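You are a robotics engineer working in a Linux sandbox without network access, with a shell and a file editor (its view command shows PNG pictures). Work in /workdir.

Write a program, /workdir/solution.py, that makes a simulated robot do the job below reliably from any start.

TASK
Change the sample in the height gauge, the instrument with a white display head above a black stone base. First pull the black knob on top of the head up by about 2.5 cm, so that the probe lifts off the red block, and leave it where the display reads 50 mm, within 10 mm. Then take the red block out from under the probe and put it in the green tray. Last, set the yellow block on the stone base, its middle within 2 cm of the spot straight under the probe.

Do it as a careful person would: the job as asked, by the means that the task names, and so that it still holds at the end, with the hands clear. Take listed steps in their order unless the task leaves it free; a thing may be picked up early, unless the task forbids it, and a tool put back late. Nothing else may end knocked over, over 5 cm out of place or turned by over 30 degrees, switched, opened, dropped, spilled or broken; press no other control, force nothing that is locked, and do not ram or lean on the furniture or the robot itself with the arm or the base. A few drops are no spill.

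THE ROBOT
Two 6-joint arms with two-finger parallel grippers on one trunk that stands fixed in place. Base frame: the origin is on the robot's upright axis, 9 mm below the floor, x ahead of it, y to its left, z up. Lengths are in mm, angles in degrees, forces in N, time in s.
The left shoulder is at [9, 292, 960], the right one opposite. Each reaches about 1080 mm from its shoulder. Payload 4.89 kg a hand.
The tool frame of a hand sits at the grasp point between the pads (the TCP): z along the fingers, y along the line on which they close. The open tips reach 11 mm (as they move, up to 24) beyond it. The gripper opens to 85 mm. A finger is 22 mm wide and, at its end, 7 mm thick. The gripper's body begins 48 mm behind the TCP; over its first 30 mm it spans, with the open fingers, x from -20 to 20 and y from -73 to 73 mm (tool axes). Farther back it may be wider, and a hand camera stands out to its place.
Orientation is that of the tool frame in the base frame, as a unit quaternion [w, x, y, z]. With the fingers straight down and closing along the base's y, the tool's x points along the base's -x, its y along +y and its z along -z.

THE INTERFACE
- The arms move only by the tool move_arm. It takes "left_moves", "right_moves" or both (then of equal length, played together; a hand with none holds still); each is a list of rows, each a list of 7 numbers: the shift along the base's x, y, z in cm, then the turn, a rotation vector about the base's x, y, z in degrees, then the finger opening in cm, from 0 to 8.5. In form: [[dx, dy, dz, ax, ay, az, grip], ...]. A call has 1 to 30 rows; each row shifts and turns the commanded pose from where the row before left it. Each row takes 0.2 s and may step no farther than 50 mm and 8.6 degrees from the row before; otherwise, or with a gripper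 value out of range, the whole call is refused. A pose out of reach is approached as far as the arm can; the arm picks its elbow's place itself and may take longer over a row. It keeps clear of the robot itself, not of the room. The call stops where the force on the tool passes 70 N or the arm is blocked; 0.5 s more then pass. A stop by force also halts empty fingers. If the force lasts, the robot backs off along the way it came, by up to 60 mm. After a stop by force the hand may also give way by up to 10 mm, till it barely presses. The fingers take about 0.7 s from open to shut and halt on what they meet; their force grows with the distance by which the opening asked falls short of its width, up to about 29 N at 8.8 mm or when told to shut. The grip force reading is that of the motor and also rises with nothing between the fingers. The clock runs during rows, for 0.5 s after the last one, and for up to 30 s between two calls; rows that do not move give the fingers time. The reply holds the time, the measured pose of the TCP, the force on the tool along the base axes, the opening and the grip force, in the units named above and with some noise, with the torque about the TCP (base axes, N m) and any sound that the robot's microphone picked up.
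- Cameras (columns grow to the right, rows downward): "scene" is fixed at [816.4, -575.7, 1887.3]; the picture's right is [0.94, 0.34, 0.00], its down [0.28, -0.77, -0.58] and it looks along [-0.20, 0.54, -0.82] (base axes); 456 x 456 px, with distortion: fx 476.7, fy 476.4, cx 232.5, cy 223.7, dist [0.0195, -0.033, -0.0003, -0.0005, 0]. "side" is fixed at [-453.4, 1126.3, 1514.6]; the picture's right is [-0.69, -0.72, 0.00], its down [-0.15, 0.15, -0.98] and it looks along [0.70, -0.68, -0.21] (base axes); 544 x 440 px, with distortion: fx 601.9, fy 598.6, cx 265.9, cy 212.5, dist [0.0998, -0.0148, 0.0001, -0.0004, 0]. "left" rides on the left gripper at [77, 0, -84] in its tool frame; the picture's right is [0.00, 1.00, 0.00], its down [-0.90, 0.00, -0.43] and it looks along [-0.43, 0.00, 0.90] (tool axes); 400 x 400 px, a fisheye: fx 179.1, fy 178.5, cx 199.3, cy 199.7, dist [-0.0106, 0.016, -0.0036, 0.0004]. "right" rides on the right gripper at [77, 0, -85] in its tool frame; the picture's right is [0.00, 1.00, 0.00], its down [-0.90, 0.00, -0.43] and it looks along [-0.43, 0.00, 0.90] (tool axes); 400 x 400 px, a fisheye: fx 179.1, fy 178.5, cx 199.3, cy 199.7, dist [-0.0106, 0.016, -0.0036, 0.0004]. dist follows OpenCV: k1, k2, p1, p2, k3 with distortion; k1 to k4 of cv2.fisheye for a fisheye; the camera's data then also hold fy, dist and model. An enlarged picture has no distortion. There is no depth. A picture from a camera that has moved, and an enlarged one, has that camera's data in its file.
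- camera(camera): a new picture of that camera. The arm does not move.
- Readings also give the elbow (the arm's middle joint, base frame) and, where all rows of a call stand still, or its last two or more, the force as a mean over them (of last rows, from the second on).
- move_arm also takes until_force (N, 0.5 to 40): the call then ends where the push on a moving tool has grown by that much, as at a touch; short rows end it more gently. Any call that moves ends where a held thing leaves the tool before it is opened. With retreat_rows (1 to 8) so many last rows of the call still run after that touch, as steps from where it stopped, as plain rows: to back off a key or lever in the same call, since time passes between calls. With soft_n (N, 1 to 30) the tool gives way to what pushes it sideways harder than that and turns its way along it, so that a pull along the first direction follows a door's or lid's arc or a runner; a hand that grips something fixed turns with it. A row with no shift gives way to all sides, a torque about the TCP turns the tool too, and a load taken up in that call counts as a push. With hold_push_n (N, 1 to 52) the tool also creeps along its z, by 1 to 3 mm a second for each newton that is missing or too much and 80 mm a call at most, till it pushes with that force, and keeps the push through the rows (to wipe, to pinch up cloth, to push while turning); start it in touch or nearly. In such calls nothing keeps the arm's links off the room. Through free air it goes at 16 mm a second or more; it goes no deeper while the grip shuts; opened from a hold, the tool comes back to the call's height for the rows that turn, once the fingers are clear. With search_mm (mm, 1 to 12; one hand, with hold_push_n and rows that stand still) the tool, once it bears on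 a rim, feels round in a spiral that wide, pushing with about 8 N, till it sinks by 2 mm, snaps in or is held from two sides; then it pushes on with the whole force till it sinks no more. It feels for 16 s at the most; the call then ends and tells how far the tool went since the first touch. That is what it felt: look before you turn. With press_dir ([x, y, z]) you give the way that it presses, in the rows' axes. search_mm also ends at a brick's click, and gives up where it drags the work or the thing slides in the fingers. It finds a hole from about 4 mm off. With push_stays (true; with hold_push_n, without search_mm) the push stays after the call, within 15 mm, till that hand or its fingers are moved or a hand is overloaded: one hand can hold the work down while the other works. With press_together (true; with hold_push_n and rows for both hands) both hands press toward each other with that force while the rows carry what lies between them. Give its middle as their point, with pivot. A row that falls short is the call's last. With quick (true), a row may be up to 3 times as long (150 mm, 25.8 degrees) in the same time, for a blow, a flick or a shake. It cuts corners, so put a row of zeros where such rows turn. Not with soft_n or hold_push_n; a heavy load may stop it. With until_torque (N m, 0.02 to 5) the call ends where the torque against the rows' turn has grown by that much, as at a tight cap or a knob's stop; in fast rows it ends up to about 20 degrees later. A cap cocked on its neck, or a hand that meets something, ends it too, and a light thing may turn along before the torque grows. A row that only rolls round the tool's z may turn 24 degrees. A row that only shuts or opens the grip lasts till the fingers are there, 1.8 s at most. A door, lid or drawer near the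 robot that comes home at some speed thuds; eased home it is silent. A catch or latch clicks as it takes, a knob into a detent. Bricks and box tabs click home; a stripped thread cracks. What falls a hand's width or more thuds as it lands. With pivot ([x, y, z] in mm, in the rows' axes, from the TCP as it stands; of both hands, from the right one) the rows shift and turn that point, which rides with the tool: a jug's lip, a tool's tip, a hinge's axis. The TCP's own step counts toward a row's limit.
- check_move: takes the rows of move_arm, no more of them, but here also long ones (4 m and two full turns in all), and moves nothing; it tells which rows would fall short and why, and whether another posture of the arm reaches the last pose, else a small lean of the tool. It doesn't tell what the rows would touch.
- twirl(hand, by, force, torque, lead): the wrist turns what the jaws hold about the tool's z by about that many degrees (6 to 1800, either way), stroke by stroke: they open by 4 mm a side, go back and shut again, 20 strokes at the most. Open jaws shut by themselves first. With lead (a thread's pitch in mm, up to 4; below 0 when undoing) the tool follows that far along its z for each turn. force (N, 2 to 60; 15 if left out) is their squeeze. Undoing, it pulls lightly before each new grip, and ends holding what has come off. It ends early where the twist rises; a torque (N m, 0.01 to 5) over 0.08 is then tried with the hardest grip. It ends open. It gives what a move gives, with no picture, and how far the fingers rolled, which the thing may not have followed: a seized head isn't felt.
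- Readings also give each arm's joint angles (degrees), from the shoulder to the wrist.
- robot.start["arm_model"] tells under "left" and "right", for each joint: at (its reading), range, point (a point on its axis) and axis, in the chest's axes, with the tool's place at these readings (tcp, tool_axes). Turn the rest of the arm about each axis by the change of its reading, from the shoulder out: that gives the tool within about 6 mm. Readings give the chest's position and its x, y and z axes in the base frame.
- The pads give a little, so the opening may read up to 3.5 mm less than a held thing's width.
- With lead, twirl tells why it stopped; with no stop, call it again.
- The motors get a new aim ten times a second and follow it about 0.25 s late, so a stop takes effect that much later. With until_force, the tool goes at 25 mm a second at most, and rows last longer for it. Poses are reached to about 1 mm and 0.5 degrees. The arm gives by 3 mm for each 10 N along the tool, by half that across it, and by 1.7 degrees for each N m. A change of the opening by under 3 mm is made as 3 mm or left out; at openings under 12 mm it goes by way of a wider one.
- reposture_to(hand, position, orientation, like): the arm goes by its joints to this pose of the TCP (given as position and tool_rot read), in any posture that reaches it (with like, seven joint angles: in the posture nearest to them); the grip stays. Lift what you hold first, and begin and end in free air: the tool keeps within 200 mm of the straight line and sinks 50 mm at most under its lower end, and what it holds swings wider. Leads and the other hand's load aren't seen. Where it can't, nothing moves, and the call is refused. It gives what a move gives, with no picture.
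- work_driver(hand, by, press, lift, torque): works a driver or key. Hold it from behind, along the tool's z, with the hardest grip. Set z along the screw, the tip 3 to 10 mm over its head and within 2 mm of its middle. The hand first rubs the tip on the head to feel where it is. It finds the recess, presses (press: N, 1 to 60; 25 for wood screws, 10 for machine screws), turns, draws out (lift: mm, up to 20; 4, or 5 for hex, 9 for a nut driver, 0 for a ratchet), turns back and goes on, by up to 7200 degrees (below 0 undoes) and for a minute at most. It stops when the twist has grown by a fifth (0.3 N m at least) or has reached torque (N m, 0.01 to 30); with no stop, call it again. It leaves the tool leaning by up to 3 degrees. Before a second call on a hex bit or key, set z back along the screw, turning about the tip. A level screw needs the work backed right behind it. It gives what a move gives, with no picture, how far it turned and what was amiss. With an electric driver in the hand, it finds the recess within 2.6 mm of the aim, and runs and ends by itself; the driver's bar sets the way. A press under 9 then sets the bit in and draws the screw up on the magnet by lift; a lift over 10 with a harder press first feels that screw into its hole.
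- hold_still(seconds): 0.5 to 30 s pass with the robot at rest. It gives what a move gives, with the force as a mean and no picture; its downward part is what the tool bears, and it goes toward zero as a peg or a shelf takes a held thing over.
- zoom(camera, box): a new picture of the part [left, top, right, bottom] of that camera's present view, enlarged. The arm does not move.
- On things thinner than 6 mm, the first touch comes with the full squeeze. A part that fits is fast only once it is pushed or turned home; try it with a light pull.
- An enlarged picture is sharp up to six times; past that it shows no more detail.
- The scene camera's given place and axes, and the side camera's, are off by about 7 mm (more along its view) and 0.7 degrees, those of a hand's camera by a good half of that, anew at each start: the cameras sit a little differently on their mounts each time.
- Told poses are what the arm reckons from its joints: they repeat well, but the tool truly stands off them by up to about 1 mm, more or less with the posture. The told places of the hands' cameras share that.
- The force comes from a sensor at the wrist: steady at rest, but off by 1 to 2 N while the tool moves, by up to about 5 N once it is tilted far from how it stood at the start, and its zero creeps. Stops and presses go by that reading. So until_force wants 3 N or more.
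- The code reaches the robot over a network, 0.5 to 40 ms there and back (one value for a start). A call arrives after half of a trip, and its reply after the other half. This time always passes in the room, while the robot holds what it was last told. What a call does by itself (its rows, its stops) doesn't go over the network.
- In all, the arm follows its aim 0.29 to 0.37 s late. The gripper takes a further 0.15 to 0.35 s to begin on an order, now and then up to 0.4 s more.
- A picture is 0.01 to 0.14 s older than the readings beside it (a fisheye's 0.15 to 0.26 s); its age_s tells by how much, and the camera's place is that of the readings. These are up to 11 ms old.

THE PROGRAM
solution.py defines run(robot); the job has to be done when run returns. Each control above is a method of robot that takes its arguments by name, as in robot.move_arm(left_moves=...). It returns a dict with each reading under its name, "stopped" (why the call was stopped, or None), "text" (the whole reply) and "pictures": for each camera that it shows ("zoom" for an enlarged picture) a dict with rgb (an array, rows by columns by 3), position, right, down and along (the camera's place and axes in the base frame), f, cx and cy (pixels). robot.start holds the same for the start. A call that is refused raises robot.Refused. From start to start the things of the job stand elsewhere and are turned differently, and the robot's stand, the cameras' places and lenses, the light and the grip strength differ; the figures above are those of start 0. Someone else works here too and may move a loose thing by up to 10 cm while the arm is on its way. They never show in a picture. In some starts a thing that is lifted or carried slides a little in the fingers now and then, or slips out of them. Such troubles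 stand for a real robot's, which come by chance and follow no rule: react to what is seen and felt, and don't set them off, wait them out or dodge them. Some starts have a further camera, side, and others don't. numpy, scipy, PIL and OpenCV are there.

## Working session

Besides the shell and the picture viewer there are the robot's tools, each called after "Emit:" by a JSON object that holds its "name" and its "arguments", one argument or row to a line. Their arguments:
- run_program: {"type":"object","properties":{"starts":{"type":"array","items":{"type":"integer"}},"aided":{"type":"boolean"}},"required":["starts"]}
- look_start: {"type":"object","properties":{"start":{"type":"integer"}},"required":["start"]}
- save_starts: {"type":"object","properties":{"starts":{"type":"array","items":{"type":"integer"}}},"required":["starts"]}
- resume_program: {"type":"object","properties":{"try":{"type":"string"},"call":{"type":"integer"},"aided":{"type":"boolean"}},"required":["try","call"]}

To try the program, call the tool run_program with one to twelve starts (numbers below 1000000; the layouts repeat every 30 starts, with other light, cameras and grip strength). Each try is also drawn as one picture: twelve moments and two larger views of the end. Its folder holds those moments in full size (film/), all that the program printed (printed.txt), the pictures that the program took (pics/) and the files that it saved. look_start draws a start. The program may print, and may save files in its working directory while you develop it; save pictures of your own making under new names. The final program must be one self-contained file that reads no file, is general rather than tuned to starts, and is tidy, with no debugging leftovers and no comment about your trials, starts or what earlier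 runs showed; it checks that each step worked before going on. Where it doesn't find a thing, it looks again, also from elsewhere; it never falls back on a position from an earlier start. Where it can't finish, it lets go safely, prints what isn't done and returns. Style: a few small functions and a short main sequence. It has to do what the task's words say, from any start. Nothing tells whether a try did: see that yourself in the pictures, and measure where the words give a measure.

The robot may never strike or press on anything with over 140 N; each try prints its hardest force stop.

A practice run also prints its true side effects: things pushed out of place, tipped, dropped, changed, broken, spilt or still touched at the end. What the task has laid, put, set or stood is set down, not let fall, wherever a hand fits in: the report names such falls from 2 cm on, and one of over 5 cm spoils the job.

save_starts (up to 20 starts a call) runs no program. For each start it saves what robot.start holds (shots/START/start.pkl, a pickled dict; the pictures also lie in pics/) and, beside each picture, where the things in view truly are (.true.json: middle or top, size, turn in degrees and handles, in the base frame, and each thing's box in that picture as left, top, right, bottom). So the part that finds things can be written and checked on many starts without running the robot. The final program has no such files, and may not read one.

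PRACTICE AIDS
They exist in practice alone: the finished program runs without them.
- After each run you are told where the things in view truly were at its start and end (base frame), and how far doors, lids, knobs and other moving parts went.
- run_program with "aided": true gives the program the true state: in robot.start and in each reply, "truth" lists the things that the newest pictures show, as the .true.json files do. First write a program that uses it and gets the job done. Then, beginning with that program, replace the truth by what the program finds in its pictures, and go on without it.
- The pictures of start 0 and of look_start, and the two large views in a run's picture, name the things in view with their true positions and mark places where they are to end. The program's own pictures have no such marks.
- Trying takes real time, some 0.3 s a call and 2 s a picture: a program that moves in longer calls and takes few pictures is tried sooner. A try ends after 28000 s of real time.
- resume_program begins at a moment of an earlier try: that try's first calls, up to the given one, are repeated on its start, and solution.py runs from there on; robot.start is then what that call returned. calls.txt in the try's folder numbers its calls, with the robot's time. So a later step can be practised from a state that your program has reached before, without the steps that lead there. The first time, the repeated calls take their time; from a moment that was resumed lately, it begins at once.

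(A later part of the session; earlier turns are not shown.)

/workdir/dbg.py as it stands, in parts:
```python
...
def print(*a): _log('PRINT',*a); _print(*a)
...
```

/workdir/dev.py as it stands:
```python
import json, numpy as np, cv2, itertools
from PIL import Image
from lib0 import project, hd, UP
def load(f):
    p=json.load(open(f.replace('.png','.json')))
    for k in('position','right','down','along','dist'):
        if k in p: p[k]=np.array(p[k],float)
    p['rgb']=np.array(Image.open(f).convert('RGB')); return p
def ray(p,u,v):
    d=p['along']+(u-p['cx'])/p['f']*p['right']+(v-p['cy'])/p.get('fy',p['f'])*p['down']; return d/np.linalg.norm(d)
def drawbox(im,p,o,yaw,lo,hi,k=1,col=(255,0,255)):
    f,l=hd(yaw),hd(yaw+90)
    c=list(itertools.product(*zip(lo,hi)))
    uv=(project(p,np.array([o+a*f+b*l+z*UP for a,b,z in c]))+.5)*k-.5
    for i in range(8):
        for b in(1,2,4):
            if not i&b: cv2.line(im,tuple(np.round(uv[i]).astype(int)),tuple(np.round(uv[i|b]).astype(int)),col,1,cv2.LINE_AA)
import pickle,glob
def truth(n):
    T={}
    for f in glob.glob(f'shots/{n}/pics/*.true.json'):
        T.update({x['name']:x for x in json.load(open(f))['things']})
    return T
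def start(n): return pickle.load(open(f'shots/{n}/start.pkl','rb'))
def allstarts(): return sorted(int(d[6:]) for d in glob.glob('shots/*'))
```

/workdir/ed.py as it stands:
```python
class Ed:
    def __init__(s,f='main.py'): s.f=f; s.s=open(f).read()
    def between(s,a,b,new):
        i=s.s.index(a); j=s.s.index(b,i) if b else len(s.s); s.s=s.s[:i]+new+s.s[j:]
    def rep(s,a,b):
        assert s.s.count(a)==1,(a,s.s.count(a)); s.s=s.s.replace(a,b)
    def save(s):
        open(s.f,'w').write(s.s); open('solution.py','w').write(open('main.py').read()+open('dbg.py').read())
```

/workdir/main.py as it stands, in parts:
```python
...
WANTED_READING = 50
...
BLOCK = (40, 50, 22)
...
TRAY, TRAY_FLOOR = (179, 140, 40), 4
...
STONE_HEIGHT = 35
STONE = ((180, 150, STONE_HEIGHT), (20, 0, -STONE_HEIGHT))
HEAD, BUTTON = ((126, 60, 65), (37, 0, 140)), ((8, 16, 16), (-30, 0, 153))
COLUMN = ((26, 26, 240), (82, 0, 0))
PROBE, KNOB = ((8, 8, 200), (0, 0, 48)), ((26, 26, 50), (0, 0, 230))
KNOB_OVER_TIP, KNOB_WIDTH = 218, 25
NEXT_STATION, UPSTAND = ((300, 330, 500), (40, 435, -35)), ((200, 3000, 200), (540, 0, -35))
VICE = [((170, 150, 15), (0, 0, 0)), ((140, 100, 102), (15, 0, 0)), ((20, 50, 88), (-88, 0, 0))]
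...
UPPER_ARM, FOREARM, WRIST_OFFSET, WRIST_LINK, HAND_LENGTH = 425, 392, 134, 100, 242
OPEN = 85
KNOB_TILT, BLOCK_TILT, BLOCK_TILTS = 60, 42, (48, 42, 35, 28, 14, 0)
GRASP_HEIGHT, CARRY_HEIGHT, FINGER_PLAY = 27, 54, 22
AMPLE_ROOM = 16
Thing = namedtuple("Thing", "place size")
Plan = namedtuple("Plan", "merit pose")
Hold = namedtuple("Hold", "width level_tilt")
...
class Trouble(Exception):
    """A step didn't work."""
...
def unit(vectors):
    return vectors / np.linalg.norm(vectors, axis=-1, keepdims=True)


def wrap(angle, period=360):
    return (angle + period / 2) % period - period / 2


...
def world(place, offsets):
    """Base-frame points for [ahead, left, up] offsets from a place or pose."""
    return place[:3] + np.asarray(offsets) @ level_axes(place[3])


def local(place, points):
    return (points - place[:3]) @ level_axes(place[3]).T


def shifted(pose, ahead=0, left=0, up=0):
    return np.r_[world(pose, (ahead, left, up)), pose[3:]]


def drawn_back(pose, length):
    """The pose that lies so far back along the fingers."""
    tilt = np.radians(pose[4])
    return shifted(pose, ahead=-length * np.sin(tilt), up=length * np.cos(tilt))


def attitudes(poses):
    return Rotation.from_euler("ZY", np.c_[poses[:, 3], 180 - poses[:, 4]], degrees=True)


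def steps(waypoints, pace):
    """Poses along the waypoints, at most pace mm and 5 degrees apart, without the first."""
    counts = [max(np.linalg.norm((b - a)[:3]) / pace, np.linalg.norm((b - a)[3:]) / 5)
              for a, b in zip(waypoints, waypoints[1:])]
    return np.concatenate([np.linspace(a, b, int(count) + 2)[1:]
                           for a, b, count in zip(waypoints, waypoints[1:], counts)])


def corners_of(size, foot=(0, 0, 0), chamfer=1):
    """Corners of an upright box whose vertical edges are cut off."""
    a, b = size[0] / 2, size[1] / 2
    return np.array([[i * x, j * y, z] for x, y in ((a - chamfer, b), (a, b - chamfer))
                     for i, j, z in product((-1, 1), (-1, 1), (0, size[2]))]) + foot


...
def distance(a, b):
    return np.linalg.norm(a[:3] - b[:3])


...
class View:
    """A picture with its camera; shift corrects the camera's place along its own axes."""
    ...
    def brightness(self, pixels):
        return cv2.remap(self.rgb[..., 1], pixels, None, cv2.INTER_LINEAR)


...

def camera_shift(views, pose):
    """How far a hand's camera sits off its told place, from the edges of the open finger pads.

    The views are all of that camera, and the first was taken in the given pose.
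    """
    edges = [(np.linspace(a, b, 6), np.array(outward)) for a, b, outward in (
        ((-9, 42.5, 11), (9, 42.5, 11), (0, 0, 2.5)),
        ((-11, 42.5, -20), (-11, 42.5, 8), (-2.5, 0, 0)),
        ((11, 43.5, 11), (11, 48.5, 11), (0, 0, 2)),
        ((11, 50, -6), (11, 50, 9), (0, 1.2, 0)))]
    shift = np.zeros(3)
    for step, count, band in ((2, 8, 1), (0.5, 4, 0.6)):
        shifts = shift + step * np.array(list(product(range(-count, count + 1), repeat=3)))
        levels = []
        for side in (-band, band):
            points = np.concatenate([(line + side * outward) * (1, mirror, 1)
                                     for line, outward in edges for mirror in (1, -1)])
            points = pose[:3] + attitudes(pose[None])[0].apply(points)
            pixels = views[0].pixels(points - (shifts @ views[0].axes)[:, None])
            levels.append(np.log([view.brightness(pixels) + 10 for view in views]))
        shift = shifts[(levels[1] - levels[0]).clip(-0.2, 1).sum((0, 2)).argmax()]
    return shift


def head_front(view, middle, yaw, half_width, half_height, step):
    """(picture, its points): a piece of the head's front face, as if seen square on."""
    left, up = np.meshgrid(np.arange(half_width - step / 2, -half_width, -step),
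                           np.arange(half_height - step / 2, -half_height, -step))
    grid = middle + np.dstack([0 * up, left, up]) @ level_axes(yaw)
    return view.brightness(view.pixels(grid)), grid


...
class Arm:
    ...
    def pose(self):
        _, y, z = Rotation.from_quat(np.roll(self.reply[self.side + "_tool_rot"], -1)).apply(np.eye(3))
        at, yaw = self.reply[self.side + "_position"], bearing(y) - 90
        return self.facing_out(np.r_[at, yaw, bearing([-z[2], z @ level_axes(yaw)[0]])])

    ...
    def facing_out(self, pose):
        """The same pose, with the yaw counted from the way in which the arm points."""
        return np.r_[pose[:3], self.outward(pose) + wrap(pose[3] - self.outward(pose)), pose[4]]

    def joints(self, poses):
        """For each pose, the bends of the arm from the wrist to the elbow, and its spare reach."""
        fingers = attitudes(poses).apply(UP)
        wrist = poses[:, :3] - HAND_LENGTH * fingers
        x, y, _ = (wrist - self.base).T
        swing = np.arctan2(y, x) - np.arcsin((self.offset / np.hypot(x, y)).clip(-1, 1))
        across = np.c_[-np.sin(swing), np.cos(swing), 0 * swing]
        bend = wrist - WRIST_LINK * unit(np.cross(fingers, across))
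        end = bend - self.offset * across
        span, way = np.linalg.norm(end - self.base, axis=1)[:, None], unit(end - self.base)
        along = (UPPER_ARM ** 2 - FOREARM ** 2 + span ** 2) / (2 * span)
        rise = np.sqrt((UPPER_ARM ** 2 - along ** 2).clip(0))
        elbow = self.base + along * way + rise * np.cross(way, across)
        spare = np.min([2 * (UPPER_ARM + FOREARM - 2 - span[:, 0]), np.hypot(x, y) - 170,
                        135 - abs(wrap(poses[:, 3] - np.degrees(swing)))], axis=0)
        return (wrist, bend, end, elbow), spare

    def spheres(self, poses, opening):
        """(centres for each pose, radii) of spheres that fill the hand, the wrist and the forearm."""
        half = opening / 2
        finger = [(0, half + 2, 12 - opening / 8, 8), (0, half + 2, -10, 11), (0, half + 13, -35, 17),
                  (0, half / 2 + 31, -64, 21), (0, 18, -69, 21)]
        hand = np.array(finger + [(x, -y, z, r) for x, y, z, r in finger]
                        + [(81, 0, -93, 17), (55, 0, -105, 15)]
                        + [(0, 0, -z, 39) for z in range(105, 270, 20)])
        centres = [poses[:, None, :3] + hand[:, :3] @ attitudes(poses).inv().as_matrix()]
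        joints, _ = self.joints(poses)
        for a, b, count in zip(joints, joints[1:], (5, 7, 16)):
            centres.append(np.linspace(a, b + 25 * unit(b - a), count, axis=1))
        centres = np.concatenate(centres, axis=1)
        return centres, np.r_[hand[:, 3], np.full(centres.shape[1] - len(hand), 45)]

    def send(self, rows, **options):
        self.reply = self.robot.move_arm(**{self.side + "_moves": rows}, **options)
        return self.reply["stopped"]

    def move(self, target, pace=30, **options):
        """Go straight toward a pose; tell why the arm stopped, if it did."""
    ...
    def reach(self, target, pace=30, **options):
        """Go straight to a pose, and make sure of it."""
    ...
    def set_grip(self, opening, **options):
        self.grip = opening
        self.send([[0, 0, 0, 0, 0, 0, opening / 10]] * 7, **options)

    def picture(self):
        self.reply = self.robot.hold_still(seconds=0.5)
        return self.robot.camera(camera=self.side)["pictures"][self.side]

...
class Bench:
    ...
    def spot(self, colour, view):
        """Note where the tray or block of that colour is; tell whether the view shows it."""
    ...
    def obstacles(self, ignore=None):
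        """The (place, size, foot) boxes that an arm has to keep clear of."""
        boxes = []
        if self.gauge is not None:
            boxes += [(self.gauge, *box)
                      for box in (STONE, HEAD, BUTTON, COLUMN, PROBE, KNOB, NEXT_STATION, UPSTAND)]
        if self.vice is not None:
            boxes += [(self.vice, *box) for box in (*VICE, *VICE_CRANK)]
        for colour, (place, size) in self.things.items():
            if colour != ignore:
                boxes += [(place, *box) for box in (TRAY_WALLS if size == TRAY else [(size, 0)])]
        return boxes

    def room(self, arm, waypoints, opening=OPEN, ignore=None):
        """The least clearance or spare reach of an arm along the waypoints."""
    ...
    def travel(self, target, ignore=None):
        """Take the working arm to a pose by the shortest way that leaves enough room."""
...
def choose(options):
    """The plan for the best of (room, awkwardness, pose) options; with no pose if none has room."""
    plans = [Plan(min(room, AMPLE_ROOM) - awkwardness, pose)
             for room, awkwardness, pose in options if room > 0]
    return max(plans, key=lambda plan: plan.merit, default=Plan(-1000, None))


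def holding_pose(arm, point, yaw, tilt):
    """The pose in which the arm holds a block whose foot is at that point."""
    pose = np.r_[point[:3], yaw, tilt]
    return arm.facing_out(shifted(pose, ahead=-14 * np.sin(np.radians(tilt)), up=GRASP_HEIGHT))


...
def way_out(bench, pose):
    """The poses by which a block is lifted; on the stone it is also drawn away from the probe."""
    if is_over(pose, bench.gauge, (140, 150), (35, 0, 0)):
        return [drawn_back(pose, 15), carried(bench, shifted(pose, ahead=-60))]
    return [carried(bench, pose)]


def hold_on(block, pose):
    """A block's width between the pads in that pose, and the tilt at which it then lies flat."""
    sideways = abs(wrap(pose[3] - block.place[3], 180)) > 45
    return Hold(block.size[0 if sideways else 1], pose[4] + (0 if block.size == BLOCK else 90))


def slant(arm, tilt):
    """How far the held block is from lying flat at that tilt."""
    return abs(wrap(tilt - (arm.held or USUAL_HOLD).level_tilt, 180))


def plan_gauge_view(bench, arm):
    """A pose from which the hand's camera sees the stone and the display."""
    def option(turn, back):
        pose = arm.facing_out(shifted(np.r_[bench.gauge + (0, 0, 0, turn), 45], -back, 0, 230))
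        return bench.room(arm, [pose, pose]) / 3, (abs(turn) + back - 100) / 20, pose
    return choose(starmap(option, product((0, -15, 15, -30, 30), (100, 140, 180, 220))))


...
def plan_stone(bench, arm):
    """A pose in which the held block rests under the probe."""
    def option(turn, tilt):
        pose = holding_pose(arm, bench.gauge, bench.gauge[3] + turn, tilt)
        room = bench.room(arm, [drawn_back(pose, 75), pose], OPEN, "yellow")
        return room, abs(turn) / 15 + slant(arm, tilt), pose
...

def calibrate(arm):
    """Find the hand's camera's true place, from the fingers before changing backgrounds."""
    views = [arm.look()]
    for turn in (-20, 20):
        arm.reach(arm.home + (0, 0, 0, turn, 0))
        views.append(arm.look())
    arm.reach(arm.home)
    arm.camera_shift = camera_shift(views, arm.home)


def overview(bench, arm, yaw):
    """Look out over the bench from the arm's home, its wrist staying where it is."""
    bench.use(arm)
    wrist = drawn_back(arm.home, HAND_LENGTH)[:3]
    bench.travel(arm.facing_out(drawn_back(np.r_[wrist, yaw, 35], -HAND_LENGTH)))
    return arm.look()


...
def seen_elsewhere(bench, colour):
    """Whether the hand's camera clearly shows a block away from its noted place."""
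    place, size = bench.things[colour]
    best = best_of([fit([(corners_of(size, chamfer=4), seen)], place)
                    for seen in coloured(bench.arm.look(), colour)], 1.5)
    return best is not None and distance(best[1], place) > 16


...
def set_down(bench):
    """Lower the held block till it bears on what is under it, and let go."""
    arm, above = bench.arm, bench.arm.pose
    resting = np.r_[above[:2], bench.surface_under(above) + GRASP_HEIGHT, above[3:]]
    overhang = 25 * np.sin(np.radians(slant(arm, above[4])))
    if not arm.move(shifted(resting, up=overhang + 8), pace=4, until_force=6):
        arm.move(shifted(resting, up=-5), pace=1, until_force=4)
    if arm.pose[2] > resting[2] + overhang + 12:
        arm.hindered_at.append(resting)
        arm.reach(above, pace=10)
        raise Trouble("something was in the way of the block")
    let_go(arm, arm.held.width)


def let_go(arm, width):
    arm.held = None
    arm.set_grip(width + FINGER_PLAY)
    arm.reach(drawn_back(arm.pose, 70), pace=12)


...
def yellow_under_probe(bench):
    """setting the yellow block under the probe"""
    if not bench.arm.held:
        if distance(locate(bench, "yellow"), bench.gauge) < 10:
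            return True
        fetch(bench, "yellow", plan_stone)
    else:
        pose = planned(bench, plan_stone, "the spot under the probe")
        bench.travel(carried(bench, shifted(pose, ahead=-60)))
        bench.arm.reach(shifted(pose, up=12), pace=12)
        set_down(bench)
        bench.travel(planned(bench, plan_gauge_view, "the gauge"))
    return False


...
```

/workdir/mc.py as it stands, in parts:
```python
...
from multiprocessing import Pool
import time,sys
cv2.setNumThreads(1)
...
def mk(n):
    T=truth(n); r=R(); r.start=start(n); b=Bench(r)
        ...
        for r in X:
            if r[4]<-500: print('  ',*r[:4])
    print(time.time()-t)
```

View /tmp/o.png

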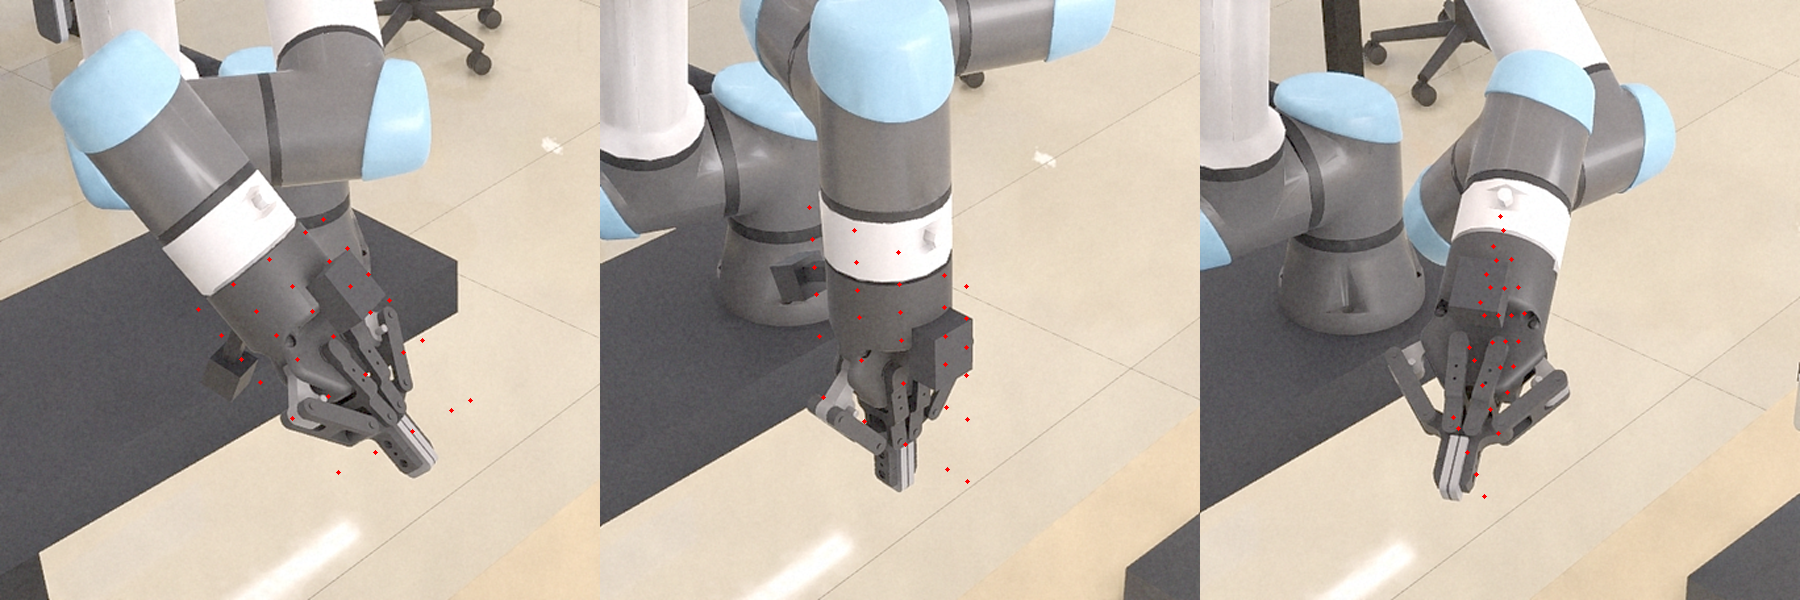

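```bash
cd /workdir && python3 - <<'E'
from ed import Ed
e=Ed()
e.between('def camera_shift','def head_front','''def camera_shift(view, pose):
    """How far a hand's camera sits off its told place, from the dark edges of the open pads."""
    edges = [(np.linspace(a, b, 6), np.array(outward)) for a, b, outward in (
        ((-9, 42.5, 11), (9, 42.5, 11), (0, 0, 2.5)),
        ((-11, 42.5, -20), (-11, 42.5, 8), (-2.5, 0, 0)),
        ((11, 43.5, 11), (11, 48.5, 11), (0, 0, 2)),
        ((11, 50, -6), (11, 50, 9), (0, 1.2, 0)))]
    shift = np.zeros(3)
    for step, count, band in ((1.5, 13, 1), (0.4, 4, 0.7)):
        shifts = shift + step * np.array(list(product(range(-count, count + 1), repeat=3)))
        contrast = 0
        for side in (-band, band):
            points = np.concatenate([(line + side * outward) * (1, mirror, 1)
                                     for line, outward in edges for mirror in (1, -1)])
            points = pose[:3] + attitudes(pose[None])[0].apply(points)
            pixels = view.pixels(points - (shifts @ view.axes)[:, None])
            contrast += side * (view.brightness(pixels) ** 3).sum(1)
        shift = shifts[contrast.argmax()]
    return shift


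''')
e.between('def calibrate','def overview','''def calibrate(arm):
    """Find the hand's camera's true place, from the fingers before changing backgrounds."""
    pictures = [arm.picture()]
    for turn in (-20, 20):
        arm.reach(arm.home + (0, 0, 0, turn, 0))
        pictures.append(arm.picture())
    arm.reach(arm.home)
    brightest = np.max([picture["rgb"] for picture in pictures], axis=0)
    arm.camera_shift = camera_shift(View({**pictures[0], "rgb": brightest}), arm.home)


''')
e.rep('''        spare = np.min([2 * (UPPER_ARM + FOREARM - 2 - span[:, 0]), np.hypot(x, y) - 170,
                        135 - abs(wrap(poses[:, 3] - np.degrees(swing)))], axis=0)''','''        spare = np.min([2 * (LONGEST_SPAN - span[:, 0]), span[:, 0] - SHORTEST_SPAN,
                        np.hypot(x, y) - SHORTEST_SPAN,
                        135 - abs(wrap(poses[:, 3] - np.degrees(swing)))], axis=0)''')
e.rep('OPEN = 85\n','SHORTEST_SPAN, LONGEST_SPAN = 168, 815\nOPEN = 85\n')
e.rep('+ [(81, 0, -93, 17), (55, 0, -105, 15)]','+ [(81, 0, -93, 17), (55, 0, -105, 15), (-37, 0, -90, 20), (-37, 0, -109, 20)]')
e.rep('''        joints, _ = self.joints(poses)
        for a, b, count in zip(joints, joints[1:], (5, 7, 16)):
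            centres.append(np.linspace(a, b + 25 * unit(b - a), count, axis=1))
        centres = np.concatenate(centres, axis=1)
        return centres, np.r_[hand[:, 3], np.full(centres.shape[1] - len(hand), 45)]''','''        joints, counts = self.joints(poses)[0], (5, 7, 16)
        for a, b, count in zip(joints, joints[1:], counts):
            centres.append(np.linspace(a, b + 25 * unit(b - a), count, axis=1))
        return np.concatenate(centres, axis=1), np.r_[hand[:, 3], np.repeat((48, 48, 60), counts)]''')
e.rep('KNOB_TILT, BLOCK_TILT, BLOCK_TILTS = 60, 42, (48, 42, 35, 28, 14, 0)','KNOB_TILT, BLOCK_TILT, BLOCK_TILTS = 60, 46, (58, 52, 46, 40, 33, 26, 13, 0)')
e.rep('NEXT_STATION, UPSTAND =','BENCH_TOP = ((700, 3000, 40), (150, 0, -STONE_HEIGHT - 40))\nNEXT_STATION, UPSTAND =')
e.rep('(STONE, HEAD, BUTTON, COLUMN, PROBE, KNOB, NEXT_STATION, UPSTAND)','(STONE, HEAD, BUTTON, COLUMN, PROBE, KNOB,\n                                  BENCH_TOP, NEXT_STATION, UPSTAND)')
e.rep('room = bench.room(arm, [drawn_back(pose, 75), pose], OPEN, "yellow")','room = bench.room(arm, [shifted(pose, up=HOVER), pose, drawn_back(pose, 75)], OPEN, "yellow")')
e.rep('GRASP_HEIGHT, CARRY_HEIGHT, FINGER_PLAY = 27, 54, 22','GRASP_HEIGHT, CARRY_HEIGHT, HOVER, FINGER_PLAY = 27, 54, 8, 22')
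e.rep('bench.arm.reach(shifted(pose, up=12), pace=12)','bench.arm.reach(shifted(pose, up=HOVER), until_force=8)')
e.rep('up=overhang + 8), pace=4','up=overhang + HOVER), pace=4')
e.save()
E
sed -i 's/if r\[4\]<-500: print/if r[4]<float(os.environ.get("LIM",-500)): print/; s/import time,sys/import time,sys,os/; s/print(.  .,\*r\[:4\])/print("  ",*r[:4],*r[5:])/' mc.py; OMP_NUM_THREADS=1 LIM=-12 python3 mc.py 5 red yellow green
```

```text
red 150 tilts {'58.0': 35, '46.0': 101, '52.0': 11, '40.0': 2, 'None': 1} skews {0: 122, 15: 15, 30: 13}
   1 red [41. 45.] [(-14, 7), (-23, 12)] 52.0 -30
   3 red [40. 31.] [(-19, -1000), (-19, 12)] 52.0 15
   3 red [48. 41.] [(-21, -1000), (-22, 12)] 58.0 -30
   4 red [86. 41.] [(-16, -5), (-26, 2)] 46.0 -30
   8 red [29. 34.] [(-1000, -1000), (-16, 13)] 58.0 0
   8 red [30. 36.] [(-1000, -1000), (-16, 13)] 58.0 0
   9 red [86. 50.] [(-29, -1000), (-1000, 10)] 58.0 -30
   9 red [34. 36.] [(-14, -1000), (-20, 10)] 58.0 -15
   10 red [26. 44.] [(-6, 4), (-13, 12)] 58.0 0
   11 red [37. 31.] [(-13, -1000), (-13, 3)] 58.0 15
   12 red [41. 32.] [(-20, -1000), (-19, 12)] 52.0 15
   13 red [86. 44.] [(-15, 2), (-1000, 12)] 46.0 -30
   15 red [42. 29.] [(-18, -1000), (-18, 2)] 58.0 15
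   16 red [41. 41.] [(-17, -1000), (-18, 13)] 52.0 -30
   22 red [65. 43.] [(-22, 13), (-1000, 10)] 58.0 -30
   23 red [27. 33.] [(-13, -1000), (-12, 5)] 58.0 -15
   25 red [72. 47.] [(-16, -1000), (-1000, 9)] 58.0 -30
   25 red [35. 35.] [(-16, -1000), (-21, 9)] 58.0 -15
   28 red [84. 49.] [(-1000, -1000), (-1000, 13)] None None
   29 red [34. 38.] [(-17, -1000), (-14, 13)] 52.0 -30
yellow 150 tilts {'46.0': 141, '33.0': 1, '40.0': 5, '26.0': 3} skews {0: 147, 15: 3}
green 150 tilts {'46.0': 111, '40.0': 31, '52.0': 4, 'None': 4} skews 
   4 green [ 327. -294.] [(-1000, 13), (-1000, 12)] None None
   9 green [ 278. -320.] [(-1000, 13), (-1000, 13)] None None
   15 green [ 317. -407.] [(-1000, 13), (-1000, 13)] None None
   25 green [ 286. -350.] [(-1000, 13), (-1000, 13)] None None
387.98568844795227
```

```bash
cd /workdir && cat > mc2.py <<'E'
from mc import *
def one(n):
    b=mk(n); t=b.things['red']; out=[]
    for xy in eval(sys.argv[1]):
        pl=np.r_[world(b.gauge,(*xy,0)),t.place[3]]; b.things['red']=Thing(pl,BLOCK); row=[]
        for yaw in (30,15,0,-15,-30,-45,-60,-75,-90):
            best=(-99,0,'')
            for arm,tilt in product(b.arms,(58,52,46,40,33)):
                pose=holding_pose(arm,pl,b.gauge[3]+yaw*np.sign(xy[1]),tilt)
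                best=max(best,(b.room(arm,[drawn_back(pose,60),pose,*way_out(b,pose)],72,'red'),tilt,arm.side[0]))
            row.append('%3d/%2d%s'%best if best[0]>-30 else '   -   ')
        out.append(f'{n:2d} {xy} '+' '.join(row))
    return out
if __name__=='__main__':
    for o in zip(*Pool(2).map(one,range(30))): print('\n'.join(o))
E
OMP_NUM_THREADS=1 python3 mc2.py "[(46,34),(35,35)]"
```

```text
 0 (46, 34) -10/58r  -7/58r -11/52r -12/33r  -3/58l   6/58l    -       -       -   
 1 (46, 34) -10/58r  -7/58r -10/58r -13/58l  -3/58l   8/52l -26/40l    -       -   
 2 (46, 34) -10/58l  -6/52l    -       -       -       -       -       -       -   
 3 (46, 34) -10/58r  -7/58r -10/58r -13/58r  -2/33r   0/58l    -       -       -   
 4 (46, 34) -10/58r  -7/58r  -2/52r -13/58l  -3/58l   8/52l -10/40l    -       -   
 5 (46, 34) -10/58r  -7/58r -10/52r   0/58r  -3/58l   6/58l    -       -       -   
 6 (46, 34) -10/58r  -7/58r  -4/46l -13/58r -20/58r -16/33r    -       -       -   
 7 (46, 34) -10/58l  -7/58l -10/58l -13/58l  -3/58l   8/52l   0/33l    -       -   
 8 (46, 34) -10/58r  -7/58r -11/58r    -       -       -       -       -       -   
 9 (46, 34) -10/58l  -7/58r  -8/33r   0/58r  -3/58l   8/58l -28/46l    -       -   
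10 (46, 34) -10/58r  -7/58r -11/52r -13/58l  -3/58l   8/58l -28/46l    -       -   
11 (46, 34) -10/58r  -7/58r -10/52l -13/58r  -3/58r  -1/58l    -       -    -13/58l
12 (46, 34) -10/58r  -7/58r -10/58l -13/58r  -3/58l -12/58l    -       -       -   
13 (46, 34) -10/58l  -7/58r  -2/52r -13/58l  -3/58l   8/52l -10/40l    -       -   
14 (46, 34) -10/58r  -7/58r -10/58r -13/58r  -3/58r   8/52r -22/40r    -       -   
15 (46, 34) -10/58r  -7/58r -10/58r -13/58l  -3/58l   8/52l -26/40l    -       -   
16 (46, 34)  -8/46l  -1/33l -10/52r -13/58r  -3/58r -12/58l  -4/33l  -8/46l    -   
17 (46, 34) -10/58l  -7/58l -11/52l -13/58l  -3/58l   8/52l -24/40l    -      0/33l
18 (46, 34) -10/58r  -7/58r -10/58r -13/58r  -3/58r   8/52r   0/33r -23/33r    -   
19 (46, 34)  -7/52l   0/46l -10/58r -13/58l    -    -18/46r    -       -       -   
20 (46, 34) -10/58l  -7/58l -10/58l -13/58l  -3/58l   8/52l   5/33l    -       -   
21 (46, 34) -10/58r  -7/58r -11/58r -13/58r  -3/58r    -       -    -12/46r -26/33r
22 (46, 34) -10/58l  -7/58r  -1/58r -13/58l  -3/58l   8/52l -10/40l    -       -   
23 (46, 34)  -1/33l  -7/58r -10/58r -13/58r  -3/58r   8/52r -10/40r    -       -   
24 (46, 34) -10/58r  -7/58r -10/58r -13/58r  -3/58r   6/58l    -       -       -   
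25 (46, 34) -10/58r  -7/58r -10/58l  -8/58r  -3/58l   8/52l -28/46l    -       -   
26 (46, 34) -10/58r  -7/58l -11/52r -13/58r  -3/58l   8/52l -14/33r    -       -   
27 (46, 34) -10/58r  -7/58r -10/52r -13/58r  -3/58r -13/58r    -    -14/58r    -   
28 (46, 34) -10/58r  -7/58r -11/58r -13/58r  -3/58r -23/58r    -     -8/40r    -   
29 (46, 34) -10/58r  -7/58r  -8/58l  -3/58l  -3/58r -25/58r    -     -8/52r  -1/33r
 0 (35, 35)  -3/58r  -1/58r  -6/58r  -2/58r   6/58l  13/58l -29/46l    -       -   
 1 (35, 35)  -3/58l  -1/58r  -7/58r   0/40r   6/58l  13/58l -15/40l    -       -   
 2 (35, 35)  -3/58l  -2/58l    -       -       -       -       -       -       -   
 3 (35, 35)  -3/58r  -1/58l  -6/58l  -2/58r   6/58r  11/58l -29/46l    -       -   
 4 (35, 35)  -3/58r  -1/58r  -3/46r  -2/58l   6/58l  13/58l -11/40l    -       -   
 5 (35, 35)  -3/58r  -1/58r  -6/58r   0/46r   6/58l  13/58l -29/46l    -       -   
 6 (35, 35)  -3/58r  -1/58r  -6/58l  -2/58r  -5/58l -10/33r    -       -       -   
 7 (35, 35)  -3/58l  -1/58l  -6/58l  -2/58l   6/58l  13/58l  10/33l -25/33l    -   
 8 (35, 35)  -3/58r  -1/58r  -1/58r    -       -       -       -       -       -   
 9 (35, 35)  -3/58r  -1/58r  -7/58r  -2/58r   6/58l  13/58l -24/40l    -       -   
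10 (35, 35)  -3/58r  -1/58r  -6/58r  -2/58l   6/58l  13/58l -27/40l    -       -   
11 (35, 35)  -3/58r  -2/58r  -6/58r  -2/58r   5/58r   9/58l -29/46l    -     -8/46l
12 (35, 35)  -3/58r  -1/58r  -6/58r  -2/58r   5/58r  -1/58l    -       -       -   
13 (35, 35)  -3/58r  -1/58r  -2/46r  -2/58l   6/58l  13/58l -11/40l    -       -   
14 (35, 35)  -3/58r  -1/58r  -6/58r  -2/58r   6/58r  13/58r -12/40r    -       -   
15 (35, 35)  -3/58r  -1/58r  -7/58r  -2/58l   6/58l  13/58l -15/40l    -       -   
16 (35, 35)  -3/58r  -2/58r  -6/58l  -2/58r   5/58r  -1/58l    -     -8/40l    -   
17 (35, 35)  -3/58l  -1/58l  -6/58l  -2/58l   6/58l  13/58l -13/40l    -       -   
18 (35, 35)  -3/58r  -1/58r  -6/58r  -2/58r   5/58r  13/58r  10/33r -15/33r    -   
19 (35, 35)  -3/58r  -1/58r  -5/40l  -2/58r -10/58l -14/46r    -       -       -   
20 (35, 35)  -3/58l  -1/58l  -6/58l  -2/58l   6/58l  13/58l  12/33l -20/33l    -   
21 (35, 35)  -3/58r  -2/58r  -3/58l  -2/58r   6/58r -26/52r    -     -4/46r -16/33r
22 (35, 35)  -3/58r  -1/58r  -5/46r  -2/58l   6/58l  13/58l -10/33l    -       -   
23 (35, 35)  -3/58r  -1/58r  -6/58r  -2/58r   6/58r  13/58r  -5/33r    -       -   
24 (35, 35)  -3/58r  -1/58l  -7/52r  -2/58r   6/58r  13/58l -29/46l    -       -   
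25 (35, 35)  -3/58l  -2/58l  -7/52l  -2/58l   6/58l  13/58l -22/40l    -       -   
26 (35, 35)  -3/58r  -2/58r  -6/58r  -2/58r   6/58l  13/58l  -7/33r    -       -   
27 (35, 35)  -3/58r  -1/58r  -6/58r  -2/58r   5/58r  -4/58r    -     -5/58r -21/40r
28 (35, 35)  -3/58r  -2/58r  -6/58r  -2/58r   6/58r -14/58r    -    -26/46r    -   
29 (35, 35)  -3/58r  -2/58r   0/52l  -2/58r   6/58r -16/58r    -    -29/58r    -   
```

```bash
cd /workdir && python3 - <<'E'
from ed import Ed
e=Ed()
e.between('    def spheres(self','        centres = [poses','''    def spheres(self, poses, opening):
        """(centres for each pose, radii) of spheres that fill the hand, the wrist and the forearm."""
        hand = hand_spheres(opening)
''')
e.rep('class Arm:','''@lru_cache
def hand_spheres(opening):
    """Rows of (x, y, z, radius) in the tool frame that fill the hand, without its very tips."""
    y = opening / 2 + 8
    z = np.sqrt(57 ** 2 - (y - 13) ** 2) - 77
    finger = [(0, y - 5, z + 29, 8), (0, y - 3, z + 15, 11), (0, y + 11, z - 6, 14),
              (0, y / 2 + 34, z - 28, 14), (0, 52, z - 48, 16), (0, 18, -85, 22),
              *np.linspace([(13, y, z, 7), (-13, y, z, 7)],
                           [(13, 13, -77, 7), (-13, 13, -77, 7)], 7)[:5].reshape(-1, 4)]
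    camera = [(81, 0, -93, 17), (55, 0, -105, 15), (-37, 0, -92, 20), (-37, 0, -107, 20)]
    body = [(0, 0, -back, 39) for back in range(115, 270, 25)]
    return np.r_[finger, np.multiply(finger, (1, -1, 1, 1)), camera, body]


class Arm:''')
e.rep('from functools import partial','from functools import lru_cache, partial')
e.rep('(58, 52, 46, 40, 33, 26, 13, 0)','(63, 58, 52, 46, 40, 33, 26, 13, 0)')
e.between('def choose(options)','def holding_pose','''def choose(options, room_at):
    """The plan for the best of the (awkwardness, pose) options; with no pose if none has room."""
    best = Plan(-1000, None)
    for awkwardness, pose in sorted(options, key=lambda option: option[0]):
        if -awkwardness <= best.merit:
            break
        room = min(room_at(pose), AMPLE_ROOM)
        if room > 0:
            plan = Plan(10 * np.log2(room / AMPLE_ROOM) - awkwardness, pose)
            best = max(best, plan, key=lambda plan: plan.merit)
    return best


''')
e.between('def hold_on','def slant','''def hold_on(block, pose):
    """A block's width between the pads in that pose, and the tilt at which it then lies flat."""
    sideways = abs(wrap(pose[3] - block.place[3], 180)) > 45
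    return Hold(block.size[0 if sideways else 1], pose[4] + (0 if block.size == BLOCK else 90))


def least_opening(block, pose):
    """The opening at which a pad would just touch the block where it lies."""
    corners = world(block.place, corners_of(block.size, chamfer=3))
    return round(2 * abs(local(pose, corners)[:, 1]).max())


''')
e.between('def plan_gauge_view','def plan_tray','''def plan_gauge_view(bench, arm):
    """A pose from which the hand's camera sees the stone and the display."""
    def option(turn, back):
        pose = shifted(np.r_[bench.gauge + (0, 0, 0, turn), 45], -back, 0, 230)
        return (abs(turn) + back - 100) / 20, arm.facing_out(pose)
    return choose(starmap(option, product((0, -15, 15, -30, 30), (100, 140, 180, 220))),
                  lambda pose: bench.room(arm, [pose]) / 3)


def plan_knob(bench, arm, reading):
    """A pose that has the knob between the pads."""
    def option(turn):
        place = bench.gauge + (0, 0, KNOB_OVER_TIP + reading, turn)
        return abs(turn) / 20, arm.facing_out(drawn_back(np.r_[place, KNOB_TILT], 6))
    return choose(map(option, range(-60, 61, 15)), lambda pose: bench.room(
        arm, [drawn_back(pose, 70), pose, shifted(pose, up=WANTED_READING - reading)]))


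def plan_block_view(bench, arm, colour):
    """A pose from which the hand's camera looks steeply down on a block."""
    place = bench.things[colour].place
    grasp = plan_grasp(bench, arm, colour).pose
    yaw = arm.outward(place) if grasp is None else grasp[3]

    def option(turn, ahead, up):
        pose = shifted(np.r_[place[:3], yaw + turn, VIEW_TILT], ahead, 0, up)
        return (abs(turn) + abs(up - 150 + ahead) - ahead) / 20, arm.facing_out(pose)
    return choose(starmap(option, product((0, -30, 30), range(-180, 21, 50), (130, 180, 230))),
                  lambda pose: bench.room(arm, [pose]) / 2)


def plan_grasp(bench, arm, colour):
    """A pose that has a block between the pads, askew or off its middle if room is tight."""
    block = bench.things[colour]

    def option(turn, skew, tilt, short, aside):
        pose = holding_pose(arm, block.place, block.place[3] + turn + skew, tilt)
        twist = abs(pose[3] - arm.outward(pose)) + 2 * abs(wrap(pose[3] - bench.gauge[3]))
        return (twist / 60 + (abs(skew) + abs(aside) + min(abs(BLOCK_TILT - tilt), 24)) / 2
                + short ** 2 / 10, shifted(pose, -short, aside))

    def room_at(pose):
        least = least_opening(block, pose)
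        room = bench.room(arm, [drawn_back(pose, 60), pose], min(least + FINGER_PLAY, OPEN), colour)
        if room > 0:
            way = [pose, *way_out(bench, pose)]
            room = min(room, bench.room(arm, way, hold_on(block, pose).width, colour))
        return min(room, OPEN - least - 4)
    turns = range(0, 360, 90 if block.size == BLOCK else 180)
    return choose(starmap(option, product(turns, range(-40, 41, 10), BLOCK_TILTS,
                                          (0, 8, 14), (0, -8, 8))), room_at)


def plan_rest(bench, arm, spots, turns):
    """A pose in which the held block is lowered onto one of the (awkwardness, point) spots."""
    def option(spot, turn, tilt):
        pose = holding_pose(arm, spot[1], arm.outward(spot[1]) + turn, tilt)
        hindrances = sum(np.linalg.norm((pose - each)[:4]) < 50 for each in arm.hindered_at)
        return spot[0] + abs(turn) / 40 + slant(arm, tilt) / 2 + 15 * hindrances, pose
    return choose(starmap(option, product(spots, turns, BLOCK_TILTS[2:])), lambda pose: bench.room(
        arm, [pose, shifted(pose, up=CARRY_HEIGHT)], BLOCK[1] + FINGER_PLAY))


''')
e.rep('spots = [(world(tray, (ahead, left, TRAY_FLOOR)), np.hypot(ahead, 2 * left) / 15)','spots = [(np.hypot(ahead, 2 * left) / 15, world(tray, (ahead, left, TRAY_FLOOR)))')
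e.rep('[(point, -min(gap, 100) / 5) for','[(-min(gap, 100) / 5, point) for')
e.between('def plan_stone','def choose_arm','''def plan_stone(bench, arm):
    """A pose in which the held block rests under the probe."""
    options = [(abs(turn) / 15 + slant(arm, tilt),
                holding_pose(arm, bench.gauge, bench.gauge[3] + turn, tilt))
               for turn, tilt in product(range(-90, 91, 15), BLOCK_TILTS) if slant(arm, tilt) < 19]
    return choose(options, lambda pose: bench.room(
        arm, [shifted(pose, up=HOVER), pose, drawn_back(pose, 75)], BLOCK[1] + FINGER_PLAY, "yellow"))


''')
e.rep('''        poses = np.r_[[waypoints[0]], steps(waypoints, 15)]''','''        poses = steps([waypoints[0], *waypoints], 15)''')
e.rep('self.room(arm, [end, end],','self.room(arm, [end],')
e.rep('KNOB_TILT, BLOCK_TILT, BLOCK_TILTS = 60, 46,','VIEW_TILT, KNOB_TILT, BLOCK_TILT, BLOCK_TILTS = 44, 60, 46,')
e.rep('(0, 0, 0, turn), 45], -back','(0, 0, 0, turn), VIEW_TILT], -back')
e.save()
E
cat > mc2.py <<'E'
from mc import *
def one(n):
    b=mk(n); t=b.things['red']; out=[]
    for xy in eval(sys.argv[1]):
        pl=np.r_[world(b.gauge,(*xy,0)),t.place[3]]; blk=b.things['red']=Thing(pl,BLOCK); t0=time.time()
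        g,arm=max([(plan_grasp(b,arm,'red'),arm) for arm in b.arms],key=lambda p:p[0].merit)
        if g.pose is None: out.append('   None'.ljust(44)); continue
        p=g.pose; o=local(p,pl[:3]); l=least_opening(blk,p)
        r1=b.room(arm,[drawn_back(p,60),p],min(85,l+22),'red'); r2=b.room(arm,[p,*way_out(b,p)],hold_on(blk,p).width,'red')
        out.append(f'{arm.side[0]} {g.merit:4.0f} y{wrap(p[3]-b.gauge[3]):4.0f} t{p[4]:2.0f} s{o[0]-14*np.sin(np.radians(p[4])):3.0f} a{o[1]:3.0f} r{r1:3.0f}{r2:3.0f} l{l} {time.time()-t0:2.0f}s')
    return f'{n:2d} '+' | '.join(out)
if __name__=='__main__':
    for o in Pool(2).map(one,range(30)): print(o)
E
OMP_NUM_THREADS=1 python3 mc2.py "[(47,37),(35,35),(47,-37)]"
```

```text
 0 l  -37 y -40 t52 s  8 a -0 r 11 14 l60  3s | l  -32 y -40 t46 s  8 a -0 r 12 15 l60  3s | r   -8 y  90 t46 s -0 a -0 r 12 12 l40  1s
 1 l  -37 y -40 t52 s  8 a -0 r 11 14 l60  4s | l  -32 y -40 t46 s  8 a -0 r 12 15 l60  3s | r   -6 y  90 t46 s -0 a -0 r 17 14 l40  1s
 2 l  -69 y  20 t58 s 14 a  8 r  3  2 l75  2s | l  -51 y  20 t63 s  8 a  8 r  7  4 l75  2s | l   -8 y  90 t52 s -0 a -0 r 17 15 l40  1s
 3 l  -37 y -40 t58 s  8 a  0 r 13 14 l60  3s | l  -33 y -40 t52 s  8 a -0 r 14 16 l60  3s | r   -6 y  90 t46 s  0 a -0 r 17 14 l40  1s
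 4 l  -34 y -50 t40 s -0 a -0 r  9  9 l59  3s | l  -32 y -50 t40 s -0 a -0 r 10 13 l59  3s | r   -6 y  90 t46 s  0 a  0 r 17 14 l40  1s
 5 l  -37 y -40 t52 s  8 a -0 r 11 14 l60  3s | l  -32 y -40 t46 s  8 a -0 r 12 15 l60  3s | r   -8 y  90 t46 s  0 a  0 r 12 12 l40  1s
 6 l  -53 y -20 t63 s  8 a -8 r  3  4 l75  3s | l  -39 y -30 t63 s  8 a  0 r 10 10 l60  3s | r   -5 y  90 t46 s  0 a -0 r 17 14 l40  1s
 7 l  -33 y -50 t40 s  0 a -0 r 10 11 l59  2s | l  -31 y -60 t33 s  0 a  0 r 10 10 l57  2s | r  -12 y  80 t52 s  0 a  0 r 19 15 l47  0s
 8 r  -69 y  20 t58 s 14 a  8 r  3  2 l75  2s | r  -51 y  20 t63 s  8 a  8 r  7  4 l75  2s | r   -6 y  90 t46 s  0 a -0 r 17 14 l40  1s
 9 l  -37 y -40 t52 s  8 a -0 r 11 14 l60  3s | l  -32 y -40 t46 s  8 a -0 r 12 15 l60  3s | r   -6 y  90 t46 s -0 a -0 r 17 14 l40  1s
10 l  -37 y -40 t52 s  8 a -0 r 11 14 l60  3s | l  -32 y -40 t46 s  8 a -0 r 12 15 l60  3s | r  -10 y  80 t46 s -0 a -0 r 18 14 l47  1s
11 l  -38 y -40 t58 s  8 a -0 r 12 12 l60  3s | l  -33 y -40 t52 s  8 a -0 r 14 16 l60  3s | r   -6 y  90 t46 s -0 a -0 r 17 14 l40  1s
12 l  -44 y -30 t63 s  8 a  0 r  7  9 l60  4s | l  -36 y -30 t63 s  8 a  0 r 11 15 l60  3s | r   -6 y  90 t46 s  0 a  0 r 17 14 l40  1s
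13 l  -37 y -40 t52 s  8 a  0 r 11 14 l60  3s | l  -32 y -50 t40 s  0 a  0 r 10 13 l59  3s | r   -7 y  90 t46 s -0 a -0 r 13 13 l40  1s
14 r  -37 y -40 t52 s  8 a -0 r 11 14 l60  3s | r  -33 y -40 t46 s  8 a -0 r 12 15 l60  3s | r   -6 y  90 t46 s -0 a  0 r 17 14 l40  1s
15 l  -37 y -40 t52 s  8 a -0 r 11 14 l60  3s | l  -33 y -40 t46 s  8 a -0 r 12 15 l60  3s | r   -6 y  90 t46 s  0 a  0 r 17 14 l40  1s
16 l  -44 y -30 t63 s  8 a -0 r  7  9 l60  2s | r  -33 y -40 t52 s  8 a -0 r 14 16 l60  2s | r   -6 y  90 t46 s  0 a -0 r 17 14 l40  1s
17 l  -37 y -40 t52 s  8 a -0 r 11 14 l60  2s | l  -33 y -40 t46 s  8 a -0 r 12 15 l60  2s | l  -25 y  60 t52 s  0 a -0 r 13 13 l57  1s
18 r  -33 y -50 t40 s  0 a  0 r 10 11 l59  2s | r  -31 y -60 t33 s  0 a  0 r 10 10 l57  2s | r   -7 y  90 t46 s  0 a  0 r 15 13 l40  1s
19 l  -53 y -20 t63 s  8 a -8 r  3  4 l75  4s | l  -41 y -20 t63 s  8 a -0 r  6  6 l59  3s | r   -5 y  90 t46 s  0 a  0 r 17 14 l40  1s
20 l  -33 y -50 t40 s  0 a  0 r 10 11 l59  2s | l  -28 y -60 t33 s  0 a  0 r 12 12 l57  2s | l  -20 y  60 t46 s -0 a  0 r 16 14 l57  1s
21 r  -45 y -30 t63 s  8 a  0 r  7  9 l60  3s | r  -37 y -30 t63 s  8 a  0 r 11 15 l60  3s | r   -6 y  90 t46 s  0 a -0 r 17 14 l40  1s
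22 l  -33 y -50 t40 s  0 a -0 r 10 11 l59  3s | l  -32 y -50 t40 s  0 a -0 r 10 13 l59  3s | r   -6 y  90 t46 s  0 a -0 r 17 14 l40  1s
23 r  -37 y -40 t52 s  8 a -0 r 11 14 l60  3s | r  -33 y -50 t40 s  0 a  0 r 10 13 l59  3s | r   -6 y  90 t46 s -0 a -0 r 17 14 l40  2s
24 l  -37 y -40 t52 s  8 a -0 r 11 13 l60  3s | l  -32 y -40 t46 s  8 a -0 r 12 15 l60  3s | r   -6 y  90 t46 s  0 a -0 r 17 14 l40  1s
25 l  -37 y -40 t52 s  8 a -0 r 11 14 l60  3s | l  -32 y -40 t46 s  8 a -0 r 12 15 l60  3s | r   -6 y  90 t46 s -0 a -0 r 17 14 l40  1s
26 l  -33 y -50 t40 s  0 a -0 r 10 11 l59  4s | l  -33 y -50 t40 s  0 a -0 r 10 13 l59  4s | r   -5 y  90 t46 s -0 a  0 r 17 14 l40  1s
27 r  -39 y -40 t63 s -0 a -0 r 10 12 l60  3s | r  -36 y -40 t63 s -0 a -0 r 12 15 l60  3s | r   -6 y  90 t46 s  0 a  0 r 17 14 l40  1s
28 r  -45 y -30 t63 s  8 a -0 r  7  9 l60  3s | r  -37 y -30 t63 s  8 a -0 r 11 15 l60  3s | r   -6 y  90 t46 s -0 a  0 r 17 14 l40  1s
29 r  -45 y -30 t63 s  8 a -0 r  7  9 l60  3s | l  -36 y -30 t63 s  8 a -0 r 11 15 l60  3s | r   -6 y  90 t46 s -0 a  0 r 17 14 l40  1s
```

```bash
cd /workdir && python3 - <<'E'
from ed import Ed
import re
e=Ed()
e.between('def choose(options','def holding_pose','''def choose(arm, options, room_at):
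    """The plan for the best of the (awkwardness, pose) options; with no pose if none has room."""
    best = Plan(-1000, None)
    costs = [(awkwardness + arm.misgiving(pose), pose) for awkwardness, pose in options]
    for cost, pose in sorted(costs, key=lambda each: each[0]):
        if -cost <= best.merit:
            break
        room = min(room_at(pose), AMPLE_ROOM)
        if room > 0:
            plan = Plan(10 * np.log2(room / AMPLE_ROOM) - cost, pose)
            best = max(best, plan, key=lambda plan: plan.merit)
    return best


''')
e.s=e.s.replace('return choose(','return choose(arm, ')
e.rep('''    def joints(self''','''    def misgiving(self, pose):
        """A cost that grows toward the poses in which the arm has been hindered."""
        return sum(15 * np.exp(-np.linalg.norm(pose - each) / 30) for each in self.hindered_at)

    def joints(self''')
e.rep('''        if distance(self.pose, target) > 6:
''','''        if distance(self.pose, target) > 6:
            self.hindered_at.append(target)
''')
e.between('''    hold = hold_on(block, pose)
    arm.set_grip''','    arm.held = hold._replace','''    hold, width = hold_on(block, pose), least_opening(block, pose)
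    arm.set_grip(width + FINGER_PLAY)
    bench.travel(drawn_back(pose, 60))
    if arm.move(pose, until_force=6):
        arm.hindered_at.append(pose)
    elif not seen_elsewhere(bench, colour):
        arm.set_grip(SHUT)
    if arm.grip != SHUT or arm.opening < hold.width - 6:
        let_go(arm, width)
        raise Trouble(f"the {colour} block wasn't between the fingers")
''')
e.rep('OPEN = 85','OPEN, SHUT = 85, 0')
e.rep('arm.set_grip(0, soft_n=3)','arm.set_grip(SHUT, soft_n=3)')
e.rep('''        self.grip = opening
        self.send([[0, 0, 0, 0, 0, 0, opening / 10]] * 7''','''        self.grip = min(opening, OPEN)
        self.send([[0, 0, 0, 0, 0, 0, self.grip / 10]] * 7''')
e.rep('max(then(bench, arm).merit, -100)','max(then(bench, arm).merit, -30)')
e.between('    spots = [(-min(gap','    return plan_rest(bench, arm, spots, (-30','''    spots = [(max(distance(point, each.base) for each in bench.arms) / 20 - min(gap, 100) / 5, point)
             for point, gap in zip(points, gaps) if gap > 40]
''')
e.save()
E
```

```text
(no output)
```

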